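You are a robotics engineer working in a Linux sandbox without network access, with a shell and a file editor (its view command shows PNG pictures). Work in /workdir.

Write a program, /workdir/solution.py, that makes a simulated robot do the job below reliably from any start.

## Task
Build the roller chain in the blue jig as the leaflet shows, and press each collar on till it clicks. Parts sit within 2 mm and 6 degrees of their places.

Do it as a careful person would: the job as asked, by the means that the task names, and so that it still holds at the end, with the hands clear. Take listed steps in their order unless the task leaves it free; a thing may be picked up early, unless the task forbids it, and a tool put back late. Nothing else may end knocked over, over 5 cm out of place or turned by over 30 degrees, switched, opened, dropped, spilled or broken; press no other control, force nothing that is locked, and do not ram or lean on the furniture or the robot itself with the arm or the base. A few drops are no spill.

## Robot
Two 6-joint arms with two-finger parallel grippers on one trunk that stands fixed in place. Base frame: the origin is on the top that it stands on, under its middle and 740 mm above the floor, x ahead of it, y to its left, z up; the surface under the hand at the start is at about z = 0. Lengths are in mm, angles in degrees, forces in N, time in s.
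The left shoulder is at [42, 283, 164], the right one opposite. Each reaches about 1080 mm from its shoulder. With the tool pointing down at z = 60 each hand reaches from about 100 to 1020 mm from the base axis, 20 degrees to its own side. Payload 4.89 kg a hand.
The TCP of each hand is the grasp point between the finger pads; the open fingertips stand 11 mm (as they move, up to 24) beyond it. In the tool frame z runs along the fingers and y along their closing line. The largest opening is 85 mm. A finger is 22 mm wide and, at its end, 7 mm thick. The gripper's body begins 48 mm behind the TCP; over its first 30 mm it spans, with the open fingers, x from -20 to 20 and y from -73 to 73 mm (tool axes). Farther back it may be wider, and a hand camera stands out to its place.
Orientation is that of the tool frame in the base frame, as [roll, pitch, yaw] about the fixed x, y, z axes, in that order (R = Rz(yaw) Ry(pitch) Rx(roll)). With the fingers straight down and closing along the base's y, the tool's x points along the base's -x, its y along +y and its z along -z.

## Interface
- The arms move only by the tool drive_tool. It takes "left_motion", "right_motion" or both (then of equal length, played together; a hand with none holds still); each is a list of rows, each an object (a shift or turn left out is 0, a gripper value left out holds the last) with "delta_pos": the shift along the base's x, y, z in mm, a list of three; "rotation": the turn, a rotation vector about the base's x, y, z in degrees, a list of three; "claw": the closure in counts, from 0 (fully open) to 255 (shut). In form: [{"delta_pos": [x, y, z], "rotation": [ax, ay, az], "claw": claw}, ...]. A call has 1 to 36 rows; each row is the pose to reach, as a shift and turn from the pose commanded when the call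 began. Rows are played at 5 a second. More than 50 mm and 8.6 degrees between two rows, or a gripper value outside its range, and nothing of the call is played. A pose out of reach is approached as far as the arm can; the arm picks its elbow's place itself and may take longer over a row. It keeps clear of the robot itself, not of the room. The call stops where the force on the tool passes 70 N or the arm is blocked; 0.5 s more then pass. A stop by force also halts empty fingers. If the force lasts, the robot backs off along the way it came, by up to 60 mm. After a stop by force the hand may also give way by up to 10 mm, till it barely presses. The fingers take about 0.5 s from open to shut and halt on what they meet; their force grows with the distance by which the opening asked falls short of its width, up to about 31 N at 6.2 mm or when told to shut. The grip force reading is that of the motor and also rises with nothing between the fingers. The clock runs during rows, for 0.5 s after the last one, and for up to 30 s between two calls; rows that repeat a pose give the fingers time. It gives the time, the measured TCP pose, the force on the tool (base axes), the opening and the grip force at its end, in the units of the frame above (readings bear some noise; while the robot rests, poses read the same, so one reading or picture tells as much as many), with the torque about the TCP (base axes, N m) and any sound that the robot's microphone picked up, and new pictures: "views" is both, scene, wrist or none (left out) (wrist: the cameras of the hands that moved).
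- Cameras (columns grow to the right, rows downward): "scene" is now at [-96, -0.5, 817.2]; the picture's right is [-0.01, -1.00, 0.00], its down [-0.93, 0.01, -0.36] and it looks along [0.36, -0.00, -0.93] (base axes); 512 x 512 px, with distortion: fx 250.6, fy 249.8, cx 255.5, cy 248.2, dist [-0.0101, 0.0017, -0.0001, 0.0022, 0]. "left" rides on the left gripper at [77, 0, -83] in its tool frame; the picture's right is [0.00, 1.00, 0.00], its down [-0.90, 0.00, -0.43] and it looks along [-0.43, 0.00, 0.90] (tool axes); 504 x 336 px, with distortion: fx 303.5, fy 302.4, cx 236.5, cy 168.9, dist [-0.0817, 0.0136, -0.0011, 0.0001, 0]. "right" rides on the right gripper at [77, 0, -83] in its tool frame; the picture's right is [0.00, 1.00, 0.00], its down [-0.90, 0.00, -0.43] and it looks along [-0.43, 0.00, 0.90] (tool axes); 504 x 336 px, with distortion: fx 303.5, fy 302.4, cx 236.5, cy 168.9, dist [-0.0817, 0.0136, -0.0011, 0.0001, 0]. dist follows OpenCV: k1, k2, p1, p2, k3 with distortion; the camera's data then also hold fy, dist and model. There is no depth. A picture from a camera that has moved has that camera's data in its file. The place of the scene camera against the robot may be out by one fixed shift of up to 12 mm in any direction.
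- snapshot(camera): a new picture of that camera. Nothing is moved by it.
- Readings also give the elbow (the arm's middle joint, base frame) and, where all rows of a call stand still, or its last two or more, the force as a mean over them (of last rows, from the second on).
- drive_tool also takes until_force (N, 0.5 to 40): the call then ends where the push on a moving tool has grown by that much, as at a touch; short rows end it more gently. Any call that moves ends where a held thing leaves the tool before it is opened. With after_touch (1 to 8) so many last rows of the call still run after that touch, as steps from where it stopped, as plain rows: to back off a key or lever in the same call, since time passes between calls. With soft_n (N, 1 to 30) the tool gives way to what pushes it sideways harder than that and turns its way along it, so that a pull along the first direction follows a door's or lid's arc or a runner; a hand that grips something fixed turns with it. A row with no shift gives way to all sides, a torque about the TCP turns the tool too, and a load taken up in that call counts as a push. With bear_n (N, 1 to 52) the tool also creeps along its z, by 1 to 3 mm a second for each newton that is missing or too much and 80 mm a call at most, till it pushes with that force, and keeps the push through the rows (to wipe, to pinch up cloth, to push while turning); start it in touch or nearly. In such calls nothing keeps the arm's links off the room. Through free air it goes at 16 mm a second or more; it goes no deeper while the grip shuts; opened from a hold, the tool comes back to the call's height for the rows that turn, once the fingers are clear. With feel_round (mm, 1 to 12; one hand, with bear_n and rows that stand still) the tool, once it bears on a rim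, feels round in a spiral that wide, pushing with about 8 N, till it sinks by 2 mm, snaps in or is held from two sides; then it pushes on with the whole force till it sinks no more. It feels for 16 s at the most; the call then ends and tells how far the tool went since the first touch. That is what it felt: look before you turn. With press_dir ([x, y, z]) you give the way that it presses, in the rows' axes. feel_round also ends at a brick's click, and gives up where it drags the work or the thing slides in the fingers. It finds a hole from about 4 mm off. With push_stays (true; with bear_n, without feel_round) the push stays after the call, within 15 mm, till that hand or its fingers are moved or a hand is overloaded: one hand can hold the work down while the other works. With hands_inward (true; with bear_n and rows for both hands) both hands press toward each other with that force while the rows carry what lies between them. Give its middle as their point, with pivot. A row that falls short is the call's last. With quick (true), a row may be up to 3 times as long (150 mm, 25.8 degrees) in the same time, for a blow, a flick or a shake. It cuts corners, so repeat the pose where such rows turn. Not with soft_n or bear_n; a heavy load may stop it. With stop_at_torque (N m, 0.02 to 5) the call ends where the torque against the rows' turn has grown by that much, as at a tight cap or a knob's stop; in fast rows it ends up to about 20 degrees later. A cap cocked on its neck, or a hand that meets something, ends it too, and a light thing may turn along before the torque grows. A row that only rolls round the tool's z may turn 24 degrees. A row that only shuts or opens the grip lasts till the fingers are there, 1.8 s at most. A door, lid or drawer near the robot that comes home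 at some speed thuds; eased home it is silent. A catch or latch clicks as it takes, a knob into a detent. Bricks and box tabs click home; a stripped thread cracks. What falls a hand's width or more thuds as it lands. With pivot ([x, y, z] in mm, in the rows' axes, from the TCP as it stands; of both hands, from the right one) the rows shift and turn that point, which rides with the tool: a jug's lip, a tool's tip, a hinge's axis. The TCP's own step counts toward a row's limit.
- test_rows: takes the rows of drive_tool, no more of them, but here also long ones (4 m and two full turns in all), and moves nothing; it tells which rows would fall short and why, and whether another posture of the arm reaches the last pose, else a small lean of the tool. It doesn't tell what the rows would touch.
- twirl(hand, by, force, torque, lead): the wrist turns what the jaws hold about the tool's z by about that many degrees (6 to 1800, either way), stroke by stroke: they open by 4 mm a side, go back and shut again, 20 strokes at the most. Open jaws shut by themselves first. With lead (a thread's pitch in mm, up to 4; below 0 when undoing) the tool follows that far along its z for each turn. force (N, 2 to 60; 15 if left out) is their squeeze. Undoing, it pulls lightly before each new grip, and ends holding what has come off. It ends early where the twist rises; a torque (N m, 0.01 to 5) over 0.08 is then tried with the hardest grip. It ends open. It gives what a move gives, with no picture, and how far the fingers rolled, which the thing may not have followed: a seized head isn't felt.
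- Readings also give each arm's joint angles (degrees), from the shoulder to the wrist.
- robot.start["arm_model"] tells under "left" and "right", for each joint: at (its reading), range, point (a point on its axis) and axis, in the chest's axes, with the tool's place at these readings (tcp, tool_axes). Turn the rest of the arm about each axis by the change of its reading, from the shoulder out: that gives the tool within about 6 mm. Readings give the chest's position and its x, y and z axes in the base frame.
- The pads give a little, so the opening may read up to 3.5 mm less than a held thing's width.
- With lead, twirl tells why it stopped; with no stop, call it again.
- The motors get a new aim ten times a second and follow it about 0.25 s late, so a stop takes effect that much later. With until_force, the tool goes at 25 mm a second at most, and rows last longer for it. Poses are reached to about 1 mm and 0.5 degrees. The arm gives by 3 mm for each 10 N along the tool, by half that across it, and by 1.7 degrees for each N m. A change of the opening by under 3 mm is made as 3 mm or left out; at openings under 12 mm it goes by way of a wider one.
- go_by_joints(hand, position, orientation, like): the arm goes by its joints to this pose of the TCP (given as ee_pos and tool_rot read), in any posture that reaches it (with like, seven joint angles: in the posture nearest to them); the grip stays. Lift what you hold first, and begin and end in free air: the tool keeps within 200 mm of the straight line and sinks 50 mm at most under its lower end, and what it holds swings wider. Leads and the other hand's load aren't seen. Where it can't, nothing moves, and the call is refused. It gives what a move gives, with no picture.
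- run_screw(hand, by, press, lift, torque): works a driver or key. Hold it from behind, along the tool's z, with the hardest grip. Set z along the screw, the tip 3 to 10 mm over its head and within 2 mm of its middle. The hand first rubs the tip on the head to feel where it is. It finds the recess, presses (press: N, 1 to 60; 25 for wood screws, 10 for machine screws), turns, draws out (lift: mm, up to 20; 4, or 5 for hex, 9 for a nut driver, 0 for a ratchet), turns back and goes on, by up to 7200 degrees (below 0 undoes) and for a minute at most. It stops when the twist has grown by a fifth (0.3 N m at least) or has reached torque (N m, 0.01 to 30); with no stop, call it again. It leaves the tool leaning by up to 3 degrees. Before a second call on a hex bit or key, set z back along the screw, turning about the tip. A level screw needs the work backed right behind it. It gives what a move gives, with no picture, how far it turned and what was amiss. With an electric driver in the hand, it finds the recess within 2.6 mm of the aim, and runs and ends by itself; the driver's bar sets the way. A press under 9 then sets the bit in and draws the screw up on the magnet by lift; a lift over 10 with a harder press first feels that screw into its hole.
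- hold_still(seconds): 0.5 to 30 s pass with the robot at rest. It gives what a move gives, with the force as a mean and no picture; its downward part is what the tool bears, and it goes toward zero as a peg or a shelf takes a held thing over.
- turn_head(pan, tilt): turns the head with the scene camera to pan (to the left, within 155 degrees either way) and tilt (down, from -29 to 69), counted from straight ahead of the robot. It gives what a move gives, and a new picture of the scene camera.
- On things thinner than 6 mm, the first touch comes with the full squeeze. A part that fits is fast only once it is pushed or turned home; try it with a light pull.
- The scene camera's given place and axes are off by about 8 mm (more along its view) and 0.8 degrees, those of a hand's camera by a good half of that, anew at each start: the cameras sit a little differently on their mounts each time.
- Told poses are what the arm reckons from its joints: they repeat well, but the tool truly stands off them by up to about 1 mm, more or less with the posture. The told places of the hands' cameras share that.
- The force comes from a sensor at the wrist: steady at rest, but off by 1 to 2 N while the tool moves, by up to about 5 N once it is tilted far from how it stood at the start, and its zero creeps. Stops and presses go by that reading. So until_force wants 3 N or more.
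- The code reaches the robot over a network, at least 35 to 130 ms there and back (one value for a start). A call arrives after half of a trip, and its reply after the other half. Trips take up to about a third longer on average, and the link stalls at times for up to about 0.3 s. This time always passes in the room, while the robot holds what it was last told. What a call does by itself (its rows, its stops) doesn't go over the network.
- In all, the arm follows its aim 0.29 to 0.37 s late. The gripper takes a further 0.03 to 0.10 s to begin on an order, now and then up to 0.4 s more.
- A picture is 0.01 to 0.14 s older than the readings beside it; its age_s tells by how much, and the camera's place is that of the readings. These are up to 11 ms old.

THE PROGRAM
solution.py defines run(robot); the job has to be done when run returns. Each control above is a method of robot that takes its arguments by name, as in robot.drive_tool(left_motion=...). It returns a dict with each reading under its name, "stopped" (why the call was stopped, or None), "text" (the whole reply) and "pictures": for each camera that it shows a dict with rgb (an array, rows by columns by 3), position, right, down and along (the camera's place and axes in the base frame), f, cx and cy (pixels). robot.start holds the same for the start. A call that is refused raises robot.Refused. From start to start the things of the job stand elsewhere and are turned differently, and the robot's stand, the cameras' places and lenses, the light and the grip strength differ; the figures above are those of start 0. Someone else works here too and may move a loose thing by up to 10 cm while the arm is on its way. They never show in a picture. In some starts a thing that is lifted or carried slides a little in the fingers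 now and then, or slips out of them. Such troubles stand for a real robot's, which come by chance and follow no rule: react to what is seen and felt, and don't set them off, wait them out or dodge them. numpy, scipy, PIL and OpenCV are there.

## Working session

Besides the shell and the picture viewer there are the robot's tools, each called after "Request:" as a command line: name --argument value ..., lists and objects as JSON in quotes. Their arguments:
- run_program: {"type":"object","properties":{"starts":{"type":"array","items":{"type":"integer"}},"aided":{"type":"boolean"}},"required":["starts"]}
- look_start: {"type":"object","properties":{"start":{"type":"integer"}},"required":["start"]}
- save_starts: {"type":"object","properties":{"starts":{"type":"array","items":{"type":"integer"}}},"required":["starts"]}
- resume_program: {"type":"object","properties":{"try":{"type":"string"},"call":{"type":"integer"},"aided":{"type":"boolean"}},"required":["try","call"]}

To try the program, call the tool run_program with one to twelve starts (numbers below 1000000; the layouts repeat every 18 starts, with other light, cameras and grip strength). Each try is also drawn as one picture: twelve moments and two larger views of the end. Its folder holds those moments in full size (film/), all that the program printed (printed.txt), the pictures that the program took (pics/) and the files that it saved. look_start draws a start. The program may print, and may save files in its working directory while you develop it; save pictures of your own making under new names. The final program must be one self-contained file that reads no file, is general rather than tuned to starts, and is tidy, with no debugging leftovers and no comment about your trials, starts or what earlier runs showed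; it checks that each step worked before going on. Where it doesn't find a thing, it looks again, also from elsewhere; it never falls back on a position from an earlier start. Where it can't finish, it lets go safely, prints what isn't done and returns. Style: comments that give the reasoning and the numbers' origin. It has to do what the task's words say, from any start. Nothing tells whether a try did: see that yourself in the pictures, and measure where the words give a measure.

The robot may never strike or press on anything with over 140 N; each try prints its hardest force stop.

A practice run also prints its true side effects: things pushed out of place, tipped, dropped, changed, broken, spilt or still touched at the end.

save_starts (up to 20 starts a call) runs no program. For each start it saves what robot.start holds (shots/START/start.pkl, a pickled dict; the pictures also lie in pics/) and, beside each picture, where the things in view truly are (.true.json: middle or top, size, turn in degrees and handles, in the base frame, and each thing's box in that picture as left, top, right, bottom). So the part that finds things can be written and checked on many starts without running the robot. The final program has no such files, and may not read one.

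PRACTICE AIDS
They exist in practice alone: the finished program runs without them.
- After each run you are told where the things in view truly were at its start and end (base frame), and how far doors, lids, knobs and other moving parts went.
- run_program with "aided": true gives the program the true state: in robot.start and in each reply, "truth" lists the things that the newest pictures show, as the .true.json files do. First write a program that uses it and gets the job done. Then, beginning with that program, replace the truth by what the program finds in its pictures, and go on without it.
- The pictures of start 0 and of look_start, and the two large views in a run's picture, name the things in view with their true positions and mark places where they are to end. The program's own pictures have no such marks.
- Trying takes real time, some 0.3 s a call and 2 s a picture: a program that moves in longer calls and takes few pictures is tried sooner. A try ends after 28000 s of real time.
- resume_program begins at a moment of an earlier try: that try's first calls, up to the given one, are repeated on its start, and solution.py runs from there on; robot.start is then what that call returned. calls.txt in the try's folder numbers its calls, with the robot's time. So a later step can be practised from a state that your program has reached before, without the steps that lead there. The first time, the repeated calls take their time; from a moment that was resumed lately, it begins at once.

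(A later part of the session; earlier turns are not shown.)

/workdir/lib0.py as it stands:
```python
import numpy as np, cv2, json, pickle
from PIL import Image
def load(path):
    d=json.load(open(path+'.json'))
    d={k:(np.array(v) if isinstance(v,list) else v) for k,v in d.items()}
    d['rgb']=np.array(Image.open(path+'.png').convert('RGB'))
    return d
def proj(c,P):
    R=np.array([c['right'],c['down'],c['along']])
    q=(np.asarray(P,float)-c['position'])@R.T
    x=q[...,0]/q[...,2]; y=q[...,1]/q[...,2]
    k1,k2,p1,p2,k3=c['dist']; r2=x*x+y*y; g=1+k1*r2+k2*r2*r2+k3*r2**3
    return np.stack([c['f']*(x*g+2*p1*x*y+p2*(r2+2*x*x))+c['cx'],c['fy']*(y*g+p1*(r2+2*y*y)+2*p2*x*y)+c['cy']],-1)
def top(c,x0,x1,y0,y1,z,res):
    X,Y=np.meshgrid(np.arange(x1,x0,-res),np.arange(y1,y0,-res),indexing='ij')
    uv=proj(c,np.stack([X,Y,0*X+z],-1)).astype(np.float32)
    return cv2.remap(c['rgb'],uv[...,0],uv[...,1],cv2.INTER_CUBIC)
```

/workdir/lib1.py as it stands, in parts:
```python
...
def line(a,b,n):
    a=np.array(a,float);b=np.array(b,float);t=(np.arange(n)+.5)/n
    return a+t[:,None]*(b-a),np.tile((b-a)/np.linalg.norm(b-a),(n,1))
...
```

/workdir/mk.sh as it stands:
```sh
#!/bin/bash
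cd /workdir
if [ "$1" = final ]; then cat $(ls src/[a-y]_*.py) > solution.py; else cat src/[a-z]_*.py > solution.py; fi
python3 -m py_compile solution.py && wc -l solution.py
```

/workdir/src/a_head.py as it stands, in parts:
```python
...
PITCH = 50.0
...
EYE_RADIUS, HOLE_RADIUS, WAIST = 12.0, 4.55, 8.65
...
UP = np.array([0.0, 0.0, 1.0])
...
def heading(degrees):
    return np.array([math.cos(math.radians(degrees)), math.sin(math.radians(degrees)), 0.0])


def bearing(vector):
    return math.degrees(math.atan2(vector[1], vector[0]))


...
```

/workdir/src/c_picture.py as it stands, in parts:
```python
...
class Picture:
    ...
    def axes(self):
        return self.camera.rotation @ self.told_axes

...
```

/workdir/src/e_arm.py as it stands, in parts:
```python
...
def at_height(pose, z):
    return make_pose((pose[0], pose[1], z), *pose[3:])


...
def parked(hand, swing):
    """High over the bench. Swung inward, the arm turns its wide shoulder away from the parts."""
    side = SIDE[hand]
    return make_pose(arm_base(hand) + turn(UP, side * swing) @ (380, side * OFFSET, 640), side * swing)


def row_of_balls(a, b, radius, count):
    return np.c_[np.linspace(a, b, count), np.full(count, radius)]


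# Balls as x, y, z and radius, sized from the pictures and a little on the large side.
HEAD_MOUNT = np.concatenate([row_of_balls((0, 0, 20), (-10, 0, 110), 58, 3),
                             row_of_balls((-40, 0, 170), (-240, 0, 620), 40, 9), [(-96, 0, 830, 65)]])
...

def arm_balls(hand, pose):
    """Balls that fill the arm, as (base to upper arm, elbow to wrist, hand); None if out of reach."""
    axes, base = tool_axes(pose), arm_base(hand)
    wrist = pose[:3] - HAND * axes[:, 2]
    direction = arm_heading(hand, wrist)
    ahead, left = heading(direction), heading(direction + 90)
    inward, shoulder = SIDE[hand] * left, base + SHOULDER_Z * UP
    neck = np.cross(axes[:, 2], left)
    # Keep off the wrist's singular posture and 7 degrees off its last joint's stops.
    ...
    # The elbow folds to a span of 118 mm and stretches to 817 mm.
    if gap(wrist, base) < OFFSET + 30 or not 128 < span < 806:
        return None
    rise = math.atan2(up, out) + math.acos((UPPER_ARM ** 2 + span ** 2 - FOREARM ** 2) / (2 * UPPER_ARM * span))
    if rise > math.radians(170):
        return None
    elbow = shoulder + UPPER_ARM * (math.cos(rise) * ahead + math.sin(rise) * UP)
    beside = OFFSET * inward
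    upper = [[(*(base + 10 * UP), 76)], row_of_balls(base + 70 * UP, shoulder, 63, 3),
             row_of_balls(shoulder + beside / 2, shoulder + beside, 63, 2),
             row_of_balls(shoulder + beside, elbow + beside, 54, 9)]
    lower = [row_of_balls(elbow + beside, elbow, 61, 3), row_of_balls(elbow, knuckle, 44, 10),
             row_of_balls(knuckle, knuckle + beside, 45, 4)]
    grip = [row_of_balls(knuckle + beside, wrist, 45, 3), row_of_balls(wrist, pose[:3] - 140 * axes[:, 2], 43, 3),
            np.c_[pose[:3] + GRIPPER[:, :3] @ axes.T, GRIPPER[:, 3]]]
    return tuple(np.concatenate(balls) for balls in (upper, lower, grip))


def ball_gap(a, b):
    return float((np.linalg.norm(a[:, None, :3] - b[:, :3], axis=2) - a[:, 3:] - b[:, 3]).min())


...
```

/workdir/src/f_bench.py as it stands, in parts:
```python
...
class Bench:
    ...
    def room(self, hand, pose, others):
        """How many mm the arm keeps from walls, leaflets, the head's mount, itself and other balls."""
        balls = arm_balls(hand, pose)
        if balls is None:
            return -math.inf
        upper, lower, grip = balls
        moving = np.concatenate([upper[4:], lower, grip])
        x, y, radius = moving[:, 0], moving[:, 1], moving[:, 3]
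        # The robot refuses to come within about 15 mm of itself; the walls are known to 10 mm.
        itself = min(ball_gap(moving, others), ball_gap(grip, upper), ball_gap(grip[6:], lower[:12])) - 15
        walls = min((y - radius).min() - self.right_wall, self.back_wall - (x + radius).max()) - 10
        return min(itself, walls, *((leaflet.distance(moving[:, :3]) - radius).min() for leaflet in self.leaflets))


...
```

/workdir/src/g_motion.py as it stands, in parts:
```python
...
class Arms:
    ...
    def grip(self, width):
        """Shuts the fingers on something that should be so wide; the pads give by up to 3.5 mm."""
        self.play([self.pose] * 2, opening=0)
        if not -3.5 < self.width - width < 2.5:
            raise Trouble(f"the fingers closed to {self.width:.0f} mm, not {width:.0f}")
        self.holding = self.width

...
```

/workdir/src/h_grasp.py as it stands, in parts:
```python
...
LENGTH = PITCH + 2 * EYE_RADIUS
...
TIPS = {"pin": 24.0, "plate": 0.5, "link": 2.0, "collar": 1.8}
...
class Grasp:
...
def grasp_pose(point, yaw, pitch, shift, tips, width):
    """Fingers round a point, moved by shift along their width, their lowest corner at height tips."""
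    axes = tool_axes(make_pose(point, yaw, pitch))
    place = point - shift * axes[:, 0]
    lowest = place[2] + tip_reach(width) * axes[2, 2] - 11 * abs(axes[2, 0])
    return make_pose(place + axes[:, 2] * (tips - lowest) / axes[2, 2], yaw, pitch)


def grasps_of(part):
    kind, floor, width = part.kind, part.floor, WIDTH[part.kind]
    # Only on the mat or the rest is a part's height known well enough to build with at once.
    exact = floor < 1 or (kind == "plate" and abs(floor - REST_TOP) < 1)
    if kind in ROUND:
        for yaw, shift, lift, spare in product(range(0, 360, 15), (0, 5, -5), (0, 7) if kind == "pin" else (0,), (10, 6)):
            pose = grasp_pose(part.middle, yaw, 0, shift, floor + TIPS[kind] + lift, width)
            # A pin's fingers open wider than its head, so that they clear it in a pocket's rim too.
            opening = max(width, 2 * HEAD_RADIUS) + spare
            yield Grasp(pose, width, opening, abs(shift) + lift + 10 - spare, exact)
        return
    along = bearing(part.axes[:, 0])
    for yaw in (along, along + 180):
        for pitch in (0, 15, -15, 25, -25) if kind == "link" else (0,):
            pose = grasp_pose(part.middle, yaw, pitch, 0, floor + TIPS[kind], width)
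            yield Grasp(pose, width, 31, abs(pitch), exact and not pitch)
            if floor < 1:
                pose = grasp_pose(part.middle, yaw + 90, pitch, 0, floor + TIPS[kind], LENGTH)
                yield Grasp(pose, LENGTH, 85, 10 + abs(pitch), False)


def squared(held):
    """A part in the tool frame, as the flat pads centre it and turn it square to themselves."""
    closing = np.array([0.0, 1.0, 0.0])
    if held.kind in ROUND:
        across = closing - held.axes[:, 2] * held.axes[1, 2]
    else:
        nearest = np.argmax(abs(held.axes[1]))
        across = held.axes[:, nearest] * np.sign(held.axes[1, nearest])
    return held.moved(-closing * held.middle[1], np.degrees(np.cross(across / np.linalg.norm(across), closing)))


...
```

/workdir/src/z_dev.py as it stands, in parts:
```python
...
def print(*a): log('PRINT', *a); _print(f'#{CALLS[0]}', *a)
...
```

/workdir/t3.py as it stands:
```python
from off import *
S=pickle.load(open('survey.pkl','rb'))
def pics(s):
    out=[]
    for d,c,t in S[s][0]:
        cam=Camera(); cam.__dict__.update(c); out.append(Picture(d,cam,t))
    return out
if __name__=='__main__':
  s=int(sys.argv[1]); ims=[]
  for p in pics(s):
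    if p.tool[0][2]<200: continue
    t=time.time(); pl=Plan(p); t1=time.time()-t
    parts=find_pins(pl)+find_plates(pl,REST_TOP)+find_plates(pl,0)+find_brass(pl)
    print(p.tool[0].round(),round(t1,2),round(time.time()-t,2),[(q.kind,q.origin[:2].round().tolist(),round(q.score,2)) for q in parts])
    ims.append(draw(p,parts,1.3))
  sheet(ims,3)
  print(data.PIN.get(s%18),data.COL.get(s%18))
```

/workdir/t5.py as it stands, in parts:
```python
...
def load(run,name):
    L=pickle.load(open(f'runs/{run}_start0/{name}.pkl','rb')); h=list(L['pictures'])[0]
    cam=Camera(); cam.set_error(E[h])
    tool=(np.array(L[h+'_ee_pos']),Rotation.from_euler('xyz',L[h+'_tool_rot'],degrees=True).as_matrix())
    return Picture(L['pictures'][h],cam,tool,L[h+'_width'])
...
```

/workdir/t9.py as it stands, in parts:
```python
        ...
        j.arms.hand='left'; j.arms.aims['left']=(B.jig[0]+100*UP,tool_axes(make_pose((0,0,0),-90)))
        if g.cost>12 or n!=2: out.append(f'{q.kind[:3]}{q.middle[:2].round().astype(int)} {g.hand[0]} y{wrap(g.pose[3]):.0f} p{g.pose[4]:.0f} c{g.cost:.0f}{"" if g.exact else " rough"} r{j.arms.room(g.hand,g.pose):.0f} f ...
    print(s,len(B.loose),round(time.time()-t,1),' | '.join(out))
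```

Request:
run_program --starts '[0]'

```text
start 0: the program ran to its end; ended at 47 s after 468 calls; force stops 0; side effects: none; picture: runs/007_start0/film.png
truly, at the start (base frame, mm): outer plate middle [273.0, -297.0, 18.0], turned -77.0 degrees; chain pin middle [357.0, -19.0, 22.0], turned -155.0 degrees; outer plate middle [316.0, -287.0, 18.0], turned -77.0 degrees; chain pin middle [429.0, 165.0, 22.0], turned 30.0 degrees; outer plate middle [359.0, -277.0, 18.0], turned -77.0 degrees; chain pin middle [338.0, -141.0, 22.0], turned 100.0 degrees; outer plate middle [402.0, -267.0, 18.0], turned -77.0 degrees; roller link middle [162.0, -185.0, 10.0], turned -51.0 degrees; roller link middle [182.0, -3.0, 10.0], turned -48.0 degrees; roller link middle [51.0, -227.0, 10.0], turned -54.0 degrees; collar middle [402.0, -65.0, 5.0], turned -98.0 degrees; collar middle [440.0, 259.0, 5.0], turned 131.0 degrees; leaflet middle [571.0, -7.0, 133.0], turned -95.0 degrees; white pin board middle [315.0, 205.0, 9.0], turned -90.0 degrees; sanding pad middle [375.0, 385.0, 13.0]; plate rest middle [338.0, -282.0, 8.0], turned -77.0 degrees
truly, at the end (base frame, mm): chain pin middle [56.0, 125.0, 22.0], turned -150.0 degrees; outer plate middle [273.0, -297.0, 18.0], turned -77.0 degrees; chain pin middle [357.0, -19.0, 22.0], turned -155.0 degrees; outer plate middle [316.0, -287.0, 18.0], turned -77.0 degrees; chain pin middle [429.0, 165.0, 22.0], turned 30.0 degrees; outer plate middle [359.0, -277.0, 18.0], turned -77.0 degrees; chain pin middle [338.0, -141.0, 22.0], turned 100.0 degrees; outer plate middle [402.0, -267.0, 18.0], turned -77.0 degrees; roller link middle [162.0, -185.0, 10.0], turned -51.0 degrees; roller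 link middle [182.0, -3.0, 10.0], turned -48.0 degrees; roller link middle [51.0, -227.0, 10.0], turned -54.0 degrees; collar middle [402.0, -65.0, 5.0], turned -98.0 degrees; collar middle [440.0, 259.0, 5.0], turned 131.0 degrees; collar middle [237.0, 144.0, 5.0], turned 3.0 degrees; collar middle [177.0, 165.0, 5.0], turned 46.0 degrees; white pin board middle [315.0, 205.0, 9.0], turned -90.0 degrees
{'stopped': None, 'text': 'every row is in reach', 'every row is in reach': '', 'pictures': {}}
{'stopped': None, 'text': "left hand would fall short: row 2 (row 2: the arm would meet the robot's body; short by 57.0 mm and 0.0 degrees; no clear posture reaches the last pose from here)", 'left hand would fall short': "row 2 (row 2: the arm would meet the robot's body; short by 57.0 mm and 0.0 degrees; no clear posture reaches the last pose from here)", 'pictures': {}}
```

```bash
cd /workdir; cat > t10.py <<'E'
from off import *
import re,collections
T=pickle.load(open('runs/007_start0/tests.pkl','rb'))
idle=np.concatenate(arm_balls('right',parked('right',65)))
print(collections.Counter((t[0],re.sub(r'[-\d.]+','#',t[3])[:110]) for t in T))
for tag in('head','base','own'):
    R=[]
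    for t,h,p,txt,_ in T:
        if t!=tag: continue
        u,l,g=arm_balls(h,p); mv=np.concatenate([u[4:],l,g])
        r=ball_gap(mv,HEAD_MOUNT) if tag=='head' else ball_gap(mv,idle) if tag=='base' else ball_gap(g,u)
        R.append((r,'every' in txt,p))
    print(tag,[(lo,sum(ok for r,ok,_ in R if lo<=r<lo+5),sum(not ok for r,ok,_ in R if lo<=r<lo+5)) for lo in range(-30,50,5)])
im=np.full((700,900,3),255,'u1')
for t,h,p,txt,_ in T:
    if t=='head':
        a=(int(450-p[1]*3),int(650-p[0]*4)); d=-heading(p[3]); c=(0,150,0) if 'every' in txt else (0,0,255)
        cv2.circle(im,a,3,c,-1); cv2.line(im,a,(int(a[0]-d[1]*16),int(a[1]-d[0]*16)),c)
for r in(50,100): cv2.ellipse(im,(450,650),(3*r,4*r),0,0,360,(0,0,0))
cv2.imwrite('v/a.png',im)
E
python3 t10.py
```

```text
Counter({('head', 'every row is in reach'): 194, ('base', 'every row is in reach'): 86, ('base', 'left hand would fall short: row #, # (row #: the arm would meet the other arm; short by # mm and # degrees; no'): 67, ('head', "left hand would fall short: row # (row #: the arm would meet the robot's body; short by # mm and # degrees; no"): 37, ('own', "left hand would fall short: row # (row #: the arm would meet the robot's body; short by # mm and # degrees; no"): 27, ('own', 'every row is in reach'): 19, ('head', "left hand would fall short: row #, # (row #: the arm would meet the robot's body; short by # mm and # degrees;"): 12, ('base', "left hand would fall short: row # (row #: the arm would meet the robot's body; short by # mm and # degrees; no"): 11, ('base', 'left hand would fall short: row # (row #: the arm would meet the other arm; short by # mm and # degrees; no cl'): 7})
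head [(-30, 3, 5), (-25, 7, 4), (-20, 16, 2), (-15, 9, 0), (-10, 18, 0), (-5, 12, 0), (0, 14, 0), (5, 13, 0), (10, 20, 1), (15, 12, 0), (20, 12, 0), (25, 17, 0), (30, 7, 0), (35, 12, 0), (40, 2, 0), (45, 5, 0)]
base [(-30, 0, 6), (-25, 0, 5), (-20, 0, 4), (-15, 0, 7), (-10, 0, 8), (-5, 0, 9), (0, 0, 8), (5, 1, 5), (10, 2, 5), (15, 4, 4), (20, 3, 6), (25, 9, 5), (30, 6, 0), (35, 12, 0), (40, 5, 0), (45, 5, 0)]
own [(-30, 0, 0), (-25, 0, 0), (-20, 0, 0), (-15, 0, 0), (-10, 0, 0), (-5, 0, 0), (0, 0, 0), (5, 0, 0), (10, 0, 1), (15, 0, 6), (20, 0, 3), (25, 0, 3), (30, 0, 7), (35, 0, 6), (40, 9, 1), (45, 10, 0)]
```

View /workdir/v/a.png

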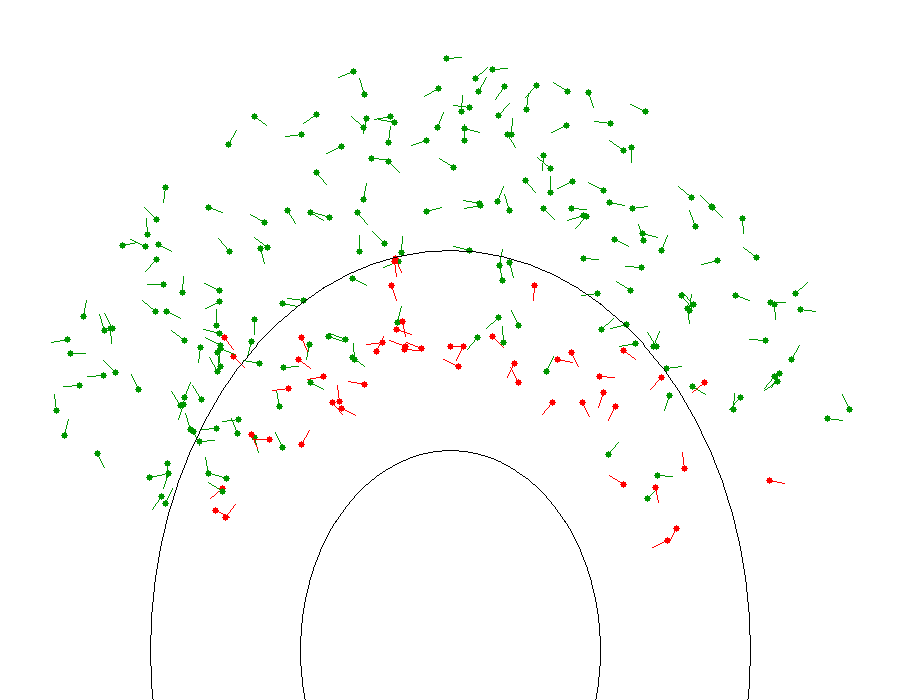

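```bash
cd /workdir; cat > t11.py <<'E'
from off import *
T=pickle.load(open('runs/007_start0/tests.pkl','rb'))
im=np.full((620,1100,3),255,'u1')
for t,h,p,txt,_ in T:
    if t=='head': continue
    o=(800,560) if t=='base' else (560,560); by=-420 if t=='base' else 420
    if t=='own': o=(20,560)
    else: o=(1000,560)
    a=(int(o[0]-(p[1]-by)*2),int(o[1]-(p[0]-60)*2)); d=-heading(p[3]); c=(0,150,0) if 'every' in txt else (0,0,255) if 'body' in txt else (255,0,0)
    cv2.circle(im,a,3,c,-1); cv2.line(im,a,(int(a[0]-d[1]*16),int(a[1]-d[0]*16)),c)
    for r in(100,150,200): cv2.circle(im,o,2*r,(0,0,0))
cv2.imwrite('v/a.png',im)
E
python3 t11.py
```

```text
(no output)
```

View /workdir/v/a.png

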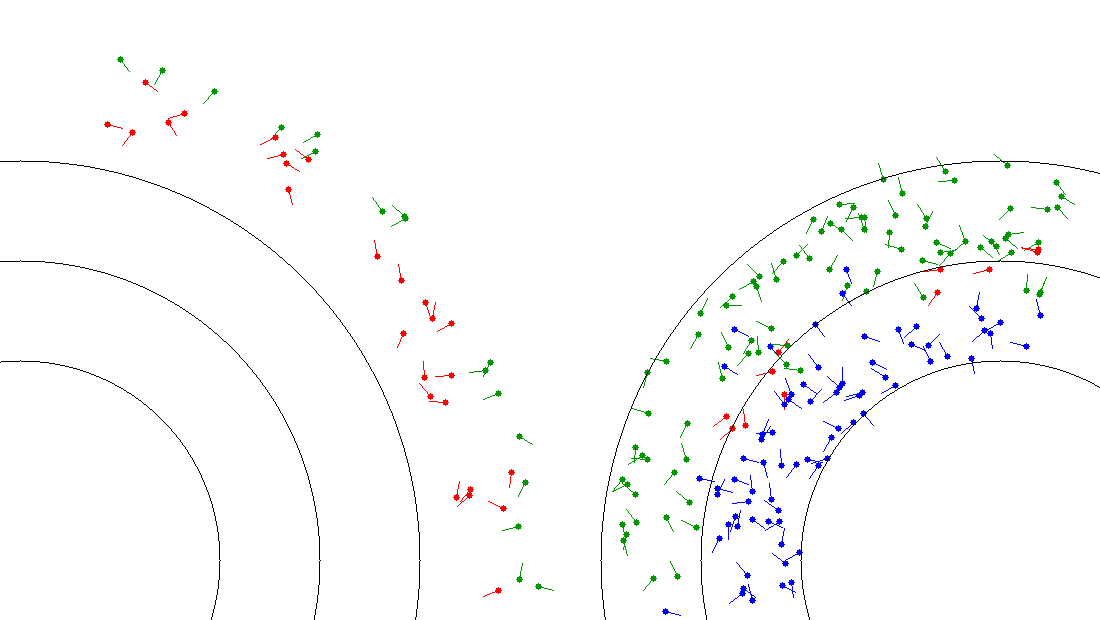

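```bash
cd /workdir; cat > t12.py <<'E'
from off import *
from scipy.optimize import minimize
T=pickle.load(open('runs/007_start0/tests.pkl','rb'))
iu,il,ig=arm_balls('right',parked('right',65))
D=[]
for t,h,p,txt,_ in T:
    B=[arm_balls(h,at_height(p,z)) for z in (26,50,73,96)]
    if any(b is None for b in B): continue
    D.append((t,'every' in txt,B))
names='foot col sh up wrist neck body base link tip brk cam headr headz head2 own'.split()
x0=np.array([76,63,63,54,45,43,28,42,22,20,25,28,50,70,35,25.])
def gaps(x):
    v=dict(zip(names,x)); out=[]
    ur=np.r_[v['foot'],[v['col']]*3,[v['sh']]*2,[v['up']]*9]
    gr=np.r_[[v['wrist']]*3,[v['neck']]*3,v['body'],v['body'],v['base'],v['link'],v['link'],v['tip'],v['brk'],v['cam']]
    H=np.concatenate([row_of_balls((0,0,10),(0,0,v['headz']),v['headr'],3),row_of_balls((-20,0,v['headz']+40),(-240,0,620),v['head2'],9)])
    I=iu.copy(); I[:,3]=ur
    for t,ok,B in D:
        r=1e9
        for u,l,g in B:
            g=g.copy(); g[:,3]=gr; u=u.copy(); u[:,3]=ur
            r=min(r,ball_gap(np.concatenate([l,g]),H if t=='head' else I)-15 if t!='own' else ball_gap(g,u)-15-v['own'])
        out.append(r)
    return np.array(out)
y=np.array([1 if d[1] else -1 for d in D]); tags=np.array([d[0] for d in D])
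f=lambda x:np.logaddexp(0,-y*gaps(x)/1.5).sum()+(((x-x0)/12)**2).sum()
r=minimize(f,x0,method='Powell',options=dict(maxfev=900,xtol=.3))
print(dict(zip(names,r.x.round())),r.fun); g=gaps(r.x)
for t in('head','base','own'): print(t,np.sort(g[(tags==t)&(y>0)])[:6].round(),np.sort(g[(tags==t)&(y<0)])[-6:].round())
E
time python3 t12.py
```

```text
{'foot': np.float64(76.0), 'col': np.float64(83.0), 'sh': np.float64(63.0), 'up': np.float64(55.0), 'wrist': np.float64(45.0), 'neck': np.float64(36.0), 'body': np.float64(15.0), 'base': np.float64(36.0), 'link': np.float64(19.0), 'tip': np.float64(20.0), 'brk': np.float64(21.0), 'cam': np.float64(2.0), 'headr': np.float64(33.0), 'headz': np.float64(63.0), 'head2': np.float64(35.0), 'own': np.float64(25.0)} 41.72197683330402
head [-2.  1.  2.  2.  2.  2.] [-2. -2. -1. -1. -1.  7.]
base [-7. -1.  0.  1.  1.  2.] [-1. -1. -1.  0.  1.  1.]
own [1. 1. 2. 2. 2. 3.] [-2. -2. -2. -2. -2.  1.]
real	0m32.395s
user	0m32.504s
sys	0m0.050s
```

```bash
cd /workdir; python3 - <<'E'
s=open('src/e_arm.py').read()
a=s.index('# Balls as x'); b=s.index('def arm_balls')
s=s[:a]+'''# Balls as x, y, z and radius, sized from the pictures and from the poses that test_rows refuses.
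HEAD_MOUNT = np.concatenate([row_of_balls((0, 0, 10), (0, 0, 65), 34, 3),
                             row_of_balls((-20, 0, 105), (-240, 0, 620), 35, 14), [(-96, 0, 830, 65)]])
GRIPPER = np.array([(0, 45, -68, 22), (0, -45, -68, 22), (0, 0, -100, 38), (0, 25, -28, 20), (0, -25, -28, 20),
                    (0, 0, 5, 18), (40, 0, -108, 24), (68, 0, -97, 18)], float)


'''+s[b:]
s=s.replace("row_of_balls(base + 70 * UP, shoulder, 63, 3)","row_of_balls(base + 70 * UP, shoulder, 83, 3)").replace("140 * axes[:, 2], 43, 3)","140 * axes[:, 2], 39, 3)")
open('src/e_arm.py','w').write(s)
s=open('src/f_bench.py').read()
s=s.replace('''        # The robot refuses to come within about 15 mm of itself; the walls are known to 10 mm.
        itself = min(ball_gap(moving, others), ball_gap(grip, upper), ball_gap(grip[6:], lower[:12])) - 15''','''        # The robot keeps 15 mm from itself, and 40 mm from the same arm's shoulder; the walls are known to 10 mm.
        itself = min(ball_gap(moving, others) - 15, ball_gap(grip, upper) - 40, ball_gap(grip[6:], lower[:12]) - 15)''')
open('src/f_bench.py','w').write(s)
s=open('src/h_grasp.py').read()
a=s.index("    along = bearing(part.axes[:, 0])"); b=s.index('def squared')
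s=s[:a]+'''    # By the waist if there is room, else with the tool leaning away, by one eye or by both ends.
    along, tips = bearing(part.axes[:, 0]), floor + TIPS[kind]
    for yaw, pitch in product((along, along + 180), (0, 5, -5) + ((15, -15, 25, -25) if kind == "link" else ())):
        yield Grasp(grasp_pose(part.middle, yaw, pitch, 0, tips, width), width, 31, 3 * abs(pitch), exact and abs(pitch) < 10)
        for side in (1, -1):
            eye = part.middle + side * PITCH / 2 * part.axes[:, 0]
            yield Grasp(grasp_pose(eye, yaw, pitch, 0, tips, 2 * EYE_RADIUS), 2 * EYE_RADIUS, 33, 30 + abs(pitch), False)
        if floor < 1:
            yield Grasp(grasp_pose(part.middle, yaw + 90, pitch, 0, tips, LENGTH), LENGTH, 85, 20 + abs(pitch), False)


'''+s[b:]
open('src/h_grasp.py','w').write(s)
E
sed -i 's/if g.cost>12 or n!=2/if g.cost>25 or n not in(1,2)/' t9.py; python3 t9.py 19 20 21 23 24 25 26 27 29 31 32 35; ./mk.sh
```

```text
19 14 0.8 col[268   1] l y-90 p0 c80 rough r136 f65 n1 | lin[495 211] l y-26 p-5 c32 r17 f27 n1
20 15 1.0 col[493 210] l y-75 p0 c60 r8 f27 n2 | lin[ 456 -294] l y-169 p5 c64 r10 f11 n3
21 15 1.0 pin[491  51] l y-75 p0 c41 r12 f38 n1 | pla[ 213 -380] l y-90 p-5 c154 rough r11 f8 n1
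23 15 1.2 col[ 263 -219] l y-90 p0 c80 rough r113 f27 n1 | col[ 270 -131] l y-90 p0 c80 rough r136 f35 n1 | col[341 173] l y-90 p0 c34 r107 f2 n1 | lin[ 67 -82] l y141 p0 c107 rough r21 f74 n1 | pla[ 231 -398] l y-100 p-5 c42 r13 f8 n1
24 15 0.9 col[271 -34] l y-90 p0 c80 rough r136 f50 n1 | col[204 228] r y30 p0 c25 r77 f11 n1 | lin[ 316 -241] l y-107 p0 c46 r105 f0 n1 | pla[ 185 -346] l y-94 p-5 c126 rough r18 f8 n1
25 15 0.9 col[359 193] l y-90 p0 c45 r80 f0 n1 | pin[190 268] r y0 p0 c25 r49 f20 n1
26 15 0.5 col[280 238] l y-90 p0 c45 r32 f0 n1
27 14 1.4 col[272 -82] l y-90 p0 c80 rough r136 f20 n1 | col[250 115] l y-30 p0 c89 rough r94 f7 n1 | pin[179 240] r y60 p0 c25 r56 f38 n1
29 14 1.2 col[ 241 -270] l y-90 p0 c80 rough r83 f57 n1 | col[ 265 -157] l y-90 p0 c80 rough r130 f17 n1 | col[ 233 -350] l y-90 p0 c45 r28 f0 n1 | lin[ 170 -355] l y-90 p-25 c136 rough r23 f31 n1 | pla[ 244 -560] r y-71 p5 c101 r12 f52 n2 | pla[ 328 -533] r y-69 p-5 c59 r27 f8 n3 | pla[ 369 -517] r y111 p5 c59 r56 f8 n1
31 15 1.9 col[337 223] l y-90 p0 c45 r77 f0 n1 | col[247 125] l y-105 p0 c28 r82 f3 n1 | pin[253 275] l y-90 p0 c32 r18 f5 n1 | pin[ 44 232] r y60 p0 c78 r34 f77 n1
32 15 1.2 col[ 257 -124] l y-90 p0 c80 rough r136 f21 n1 | pin[ 91 192] r y0 p0 c25 r65 f132 n1
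35 15 0.6 col[299 241] l y-90 p0 c45 r44 f0 n1 | col[243 220] l y-90 p0 c51 r23 f0 n1
1491 solution.py
```

Request:
run_program --starts '[0,3]' --aided true

```text
start 0: the program ran to its end; ended at 517 s after 216 calls; force stops 0; side effects: none; picture: runs/008_start0/film.png
truly, at the start (base frame, mm): outer plate middle [273.0, -297.0, 18.0], turned -77.0 degrees; chain pin middle [357.0, -19.0, 22.0], turned -155.0 degrees; outer plate middle [316.0, -287.0, 18.0], turned -77.0 degrees; chain pin middle [429.0, 165.0, 22.0], turned 30.0 degrees; outer plate middle [359.0, -277.0, 18.0], turned -77.0 degrees; chain pin middle [338.0, -141.0, 22.0], turned 100.0 degrees; outer plate middle [402.0, -267.0, 18.0], turned -77.0 degrees; roller link middle [162.0, -185.0, 10.0], turned -51.0 degrees; roller link middle [182.0, -3.0, 10.0], turned -48.0 degrees; roller link middle [51.0, -227.0, 10.0], turned -54.0 degrees; collar middle [402.0, -65.0, 5.0], turned -98.0 degrees; collar middle [440.0, 259.0, 5.0], turned 131.0 degrees; leaflet middle [571.0, -7.0, 133.0], turned -95.0 degrees; white pin board middle [315.0, 205.0, 9.0], turned -90.0 degrees; sanding pad middle [375.0, 385.0, 13.0]; plate rest middle [338.0, -282.0, 8.0], turned -77.0 degrees
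truly, at the end (base frame, mm): chain pin middle [265.0, 35.0, 32.0], turned -150.0 degrees; outer plate middle [265.0, 10.0, 40.0], turned -90.0 degrees; chain pin middle [265.0, -65.0, 32.0], turned -153.0 degrees; outer plate middle [265.0, -90.0, 16.0], turned -90.0 degrees; chain pin middle [265.0, -15.0, 32.0], turned 29.0 degrees; outer plate middle [265.0, 10.0, 16.0], turned -90.0 degrees; chain pin middle [265.0, -115.0, 32.0], turned 117.0 degrees; outer plate middle [265.0, -90.0, 40.0], turned -90.0 degrees; roller link middle [265.0, -40.0, 28.0], turned -90.0 degrees; roller link middle [265.0, -140.0, 28.0], turned -90.0 degrees; roller link middle [265.0, 60.0, 28.0], turned -90.0 degrees; collar middle [265.0, -65.0, 47.0], turned -101.0 degrees; collar middle [265.0, -15.0, 47.0], turned 131.0 degrees; collar middle [265.0, -115.0, 47.0], turned 3.0 degrees
#20 Trying again, as there is no free way.
#21 Trying again, as there is no free way.
#24 Trying again, as there is no free way.
#93 Trying again, as the part slipped out of the fingers.
#182 Trying again, as the fingers closed to 0 mm, not 17.
#184 Trying again, as the collar isn't where it was.
#216 15 of 15 parts are in, and 4 of 4 collars clicked.
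time 516.7 calls 216

start 3: the program ran to its end; ended at 623 s after 256 calls; force stops 0; side effects: none; picture: runs/008_start3/film.png
truly, at the start (base frame, mm): chain pin middle [491.0, 52.0, 22.0], turned 0.0 degrees; chain pin middle [326.0, -172.0, 22.0], turned 95.0 degrees; outer plate middle [258.0, -380.0, 18.0], turned -90.0 degrees; chain pin middle [387.0, -198.0, 22.0], turned -119.0 degrees; outer plate middle [302.0, -380.0, 18.0], turned -90.0 degrees; outer plate middle [346.0, -380.0, 18.0], turned -90.0 degrees; roller link middle [383.0, -94.0, 10.0], turned -53.0 degrees; roller link middle [177.0, -251.0, 10.0], turned 45.0 degrees; roller link middle [363.0, -5.0, 10.0], turned -1.0 degrees; collar middle [422.0, 175.0, 5.0], turned -50.0 degrees; leaflet middle [564.0, -195.0, 133.0], turned -81.0 degrees; white pin board middle [315.0, 105.0, 9.0], turned -90.0 degrees; plate rest middle [280.0, -380.0, 8.0], turned -90.0 degrees; sanding pad middle [375.0, 285.0, 13.0]; dish middle [268.0, 290.0, 8.0], turned -90.0 degrees
truly, at the end (base frame, mm): outer plate middle [265.0, -91.0, 40.0], turned -90.0 degrees; outer plate middle [265.0, -191.0, 40.0], turned -90.0 degrees; outer plate middle [265.0, -90.0, 16.0], turned -90.0 degrees; outer plate middle [265.0, -190.0, 16.0], turned -90.0 degrees; roller link middle [265.0, -40.0, 28.0], turned -90.0 degrees; roller link middle [265.0, -141.0, 28.0], turned 90.0 degrees; roller link middle [265.0, -240.0, 28.0], turned -91.0 degrees; collar middle [265.0, -166.0, 47.0], turned 82.0 degrees; collar middle [422.0, 175.0, 5.0], turned -50.0 degrees; collar middle [265.0, -116.0, 47.0], turned -116.0 degrees; collar middle [265.0, -215.0, 47.0], turned 71.0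 degrees
#57 Trying again, as the fingers met something on the way to the pin.
#62 Trying again, as the fingers met something on the way to the pin.
#93 Trying again, as the part slipped out of the fingers.
#101 Trying again, as the part slipped out of the fingers.
#200 Trying again, as the collar isn't where it was.
#217 Trying again, as the collar isn't where it was.
#222 Trying again, as the collar isn't where it was.
#226 Trying again, as the collar isn't where it was.
#230 Trying again, as the collar isn't where it was.
#234 Trying again, as the collar isn't where it was.
#238 Trying again, as the collar isn't where it was.
#242 Trying again, as the collar isn't where it was.
#246 Trying again, as the collar isn't where it was.
#250 Trying again, as the collar isn't where it was.
#254 Trying again, as the collar isn't where it was.
#255 Not done: a collar couldn't be put in.
#256 14 of 15 parts are in, and 3 of 4 collars clicked.
time 623.4 calls 256
```

```bash
cd /workdir && ls && cat mk.sh && wc -l src/*.py && cat src/a_head.py src/b_shapes.py
```

```text
__pycache__
cal1.py
cal_left.npy
cal_right.npy
data.py
lib0.py
lib1.py
meas.py
mech.py
mk.sh
mont.py
off.py
pics
runs
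shots
solution.py
src
start0
stats.pkl
survey.pkl
t.py
t10.py
t11.py
t12.py
t2.py
t3.py
t4.py
t5.py
t6.py
t7.py
t8.py
t9.py
v
#!/bin/bash
cd /workdir
if [ "$1" = final ]; then cat $(ls src/[a-y]_*.py) > solution.py; else cat src/[a-z]_*.py > solution.py; fi
python3 -m py_compile solution.py && wc -l solution.py
   63 src/a_head.py
  119 src/b_shapes.py
  178 src/c_picture.py
   68 src/collect.py
  202 src/d_find.py
  113 src/e_arm.py
  170 src/f_bench.py
  159 src/g_motion.py
   80 src/h_grasp.py
  353 src/i_job.py
   54 src/z_dev.py
 1559 total
"""Builds the roller chain of the leaflet in the blue jig.

The leaflet's steps: four pins head down into the pockets, two outer plates over pins 1-2 and 3-4,
three roller links (post to pin 1, pins 2-3, pin 4 to post), two more outer plates, four collars.

The holes forgive about 2 mm, while a hand camera's told place is 5 mm out. So each hand first
calibrates its camera on the jig. Parts are then found by their flat top faces (their sides only
mirror the mat), measured again close up, measured in the fingers, set down by feel and checked.
Lengths are in mm, angles in degrees, forces in N.
"""
import math
from dataclasses import dataclass, replace
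from functools import cache, cached_property
from itertools import product

import cv2
import numpy as np
from scipy import ndimage
from scipy.optimize import least_squares
from scipy.spatial.transform import Rotation

# Sizes, measured with the calibrated hand cameras; the pitch is on the jig's label.
PITCH = 50.0
JIG_HALF = (160.2, 26.0)
JIG_TOP = 14.0
POCKET_RADIUS, POCKET_FLOOR = 7.55, 10.2
WASHER_RADIUS, POST_TOP = 10.0, 32.4
HEAD_RADIUS, HEAD_TOP, SHANK_RADIUS, TIP_RADIUS = 7.0, 3.6, 4.0, 2.6
EYE_RADIUS, HOLE_RADIUS, WAIST = 12.0, 4.55, 8.65
COLLAR_RADIUS, BORE_RADIUS = 8.5, 4.4
HEIGHT = {"pin": 44.3, "plate": 4.3, "link": 20.3, "collar": 9.0}
ROUND = ("pin", "collar")
REST_TOP, BOARD_TOP, FENCE_TOP = 16.0, 12.0, 42.0
POCKETS = (-75.0, -25.0, 25.0, 75.0)

UP = np.array([0.0, 0.0, 1.0])


def turn(axis, degrees):
    return Rotation.from_rotvec(np.radians(degrees) * np.asarray(axis, float)).as_matrix()


def heading(degrees):
    return np.array([math.cos(math.radians(degrees)), math.sin(math.radians(degrees)), 0.0])


def bearing(vector):
    return math.degrees(math.atan2(vector[1], vector[0]))


def wrap(angle, period=360.0):
    return (angle + period / 2) % period - period / 2


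def ramp(values, zero, one):
    return np.clip((values - zero) / (one - zero), 0.0, 1.0)


def gap(a, b):
    """Distance between two places, seen from above."""
    return math.hypot(a[0] - b[0], a[1] - b[1])


# ---------------------------------------------------------------------------------------------
# Shapes. An outline is an array of edge points, each with its tangent: shape (n, 2, 3).
# ---------------------------------------------------------------------------------------------

def arc(x, z, radius, count, start=0.0, span=360.0):
    angles = np.radians(start + span * (np.arange(count) + 0.5) / count)
    cos, sin, flat = np.cos(angles), np.sin(angles), np.zeros(count)
    return np.stack([np.c_[x + radius * cos, radius * sin, flat + z], np.c_[-sin, cos, flat]], axis=1)


def segment(a, b, count):
    a, b = np.array(a, float), np.array(b, float)
    points = a + (b - a) * (np.arange(count)[:, None] + 0.5) / count
    return np.stack([points, np.tile((b - a) / np.linalg.norm(b - a), (count, 1))], axis=1)


def placed(outline, origin, axes):
    result = outline @ axes.T
    result[:, 0] += origin
    return result


def plate_outline(z):
    """Top face of an outer plate or a roller link: two eyes, and a waist that bows in by 1.8 mm."""
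    x = np.linspace(-18, 18, 11)
    bow = 1.8 / 18 ** 2
    pieces = []
    for side in (1, -1):
        pieces.append(arc(side * PITCH / 2, z, EYE_RADIUS, 20, 90 * (1 - side) - 100, 200))
        pieces.append(arc(side * PITCH / 2, z, HOLE_RADIUS, 12))
        pieces.append(np.stack([np.c_[x, side * (WAIST + bow * x * x), 0 * x + z],
                                np.c_[0 * x + 1, side * 2 * bow * x, 0 * x]], axis=1))
    return np.concatenate(pieces)


def jig_rim():
    length, width = JIG_HALF
    corners = [(-length, -width), (length, -width), (length, width), (-length, width)]
    return np.concatenate([segment((*corners[k - 1], JIG_TOP), (*corners[k], JIG_TOP), 60 if k % 2 else 14)
                           for k in range(4)])


# A part's frame has its origin in the middle of its underside, z up and x along its length.
OUTLINE = {
    "pin": np.concatenate([arc(0, HEAD_TOP, HEAD_RADIUS, 28), arc(0, HEIGHT["pin"], TIP_RADIUS, 16)]),
    "plate": plate_outline(HEIGHT["plate"]),
    "link": plate_outline(HEIGHT["link"]),
    "collar": np.concatenate([arc(0, HEIGHT["collar"], COLLAR_RADIUS, 32),
                              arc(0, HEIGHT["collar"], BORE_RADIUS, 12)]),
}
JIG_RIM = jig_rim()
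JIG_MARKS = np.concatenate([arc(x, JIG_TOP, POCKET_RADIUS, 20) for x in POCKETS]
                           + [arc(x, JIG_TOP + HEIGHT["plate"], WASHER_RADIUS, 24) for x in (-125, 125)])
# The bar, then its washers, posts and bolts.
JIG_SOLIDS = [JIG_RIM] + [arc(side * x, z, radius, 12) for side in (1, -1) for x, z, radius in (
    (125, JIG_TOP + HEIGHT["plate"], WASHER_RADIUS), (125, POST_TOP, SHANK_RADIUS), (150, 18.0, 6.5))]


@dataclass(eq=False)
class Part:
    kind: str
    origin: np.ndarray
    axes: np.ndarray
    score: float = 1.0

    @property
    def middle(self):
        return self.origin + self.axes[:, 2] * HEIGHT[self.kind] / 2

    @property
    def lean(self):
        return math.degrees(math.acos(min(1.0, self.axes[2, 2])))

    @property
    def outline(self):
        return placed(OUTLINE[self.kind], self.origin, self.axes)

    @property
    def top(self):
        return self.origin + self.axes[:, 2] * HEIGHT[self.kind]

    @property
    def body(self):
        """Points whose hull is the part."""
        points = OUTLINE[self.kind][:, 0]
        return self.origin + np.concatenate([points, points * (1, 1, 0)]) @ self.axes.T

    @property
    def floor(self):
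        return float(self.body[:, 2].min())

    def moved(self, shift, rotation=(0, 0, 0)):
        """The part shifted, and turned about its middle by a rotation vector."""
        axes = turn(rotation, 1.0) @ self.axes
        return replace(self, origin=self.middle + shift - axes[:, 2] * HEIGHT[self.kind] / 2, axes=axes)

    def out_of(self, origin, axes):
        """The part, given in a frame, in that frame's parent."""
        return replace(self, origin=origin + axes @ self.origin, axes=axes @ self.axes)

    def into(self, origin, axes):
        return replace(self, origin=(self.origin - origin) @ axes, axes=axes.T @ self.axes)


def tip_reach(opening):
    """How far the fingertips stand beyond the TCP; found by touching the bench at these openings."""
    return float(np.interp(opening, (18, 32, 52, 68, 85), (24.3, 23.3, 20.5, 16.6, 10.8)))


def finger_boxes(opening):
    """Boxes round one finger in the tool frame, as (half width in x, y from, y to, z from, z to).

    They are the pad, its carrier and the linkage, which reaches the told 73 mm when open.
    """
    tip, inner = tip_reach(opening), opening / 2
    return [(11, inner, inner + 7.5, tip - 38, tip), (11, inner + 5, inner + 15, tip - 38, tip - 6),
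            (16, inner + 3, inner + 33, tip - 60, tip - 37), (20, inner + 3, 73, -80, tip - 56)]
```

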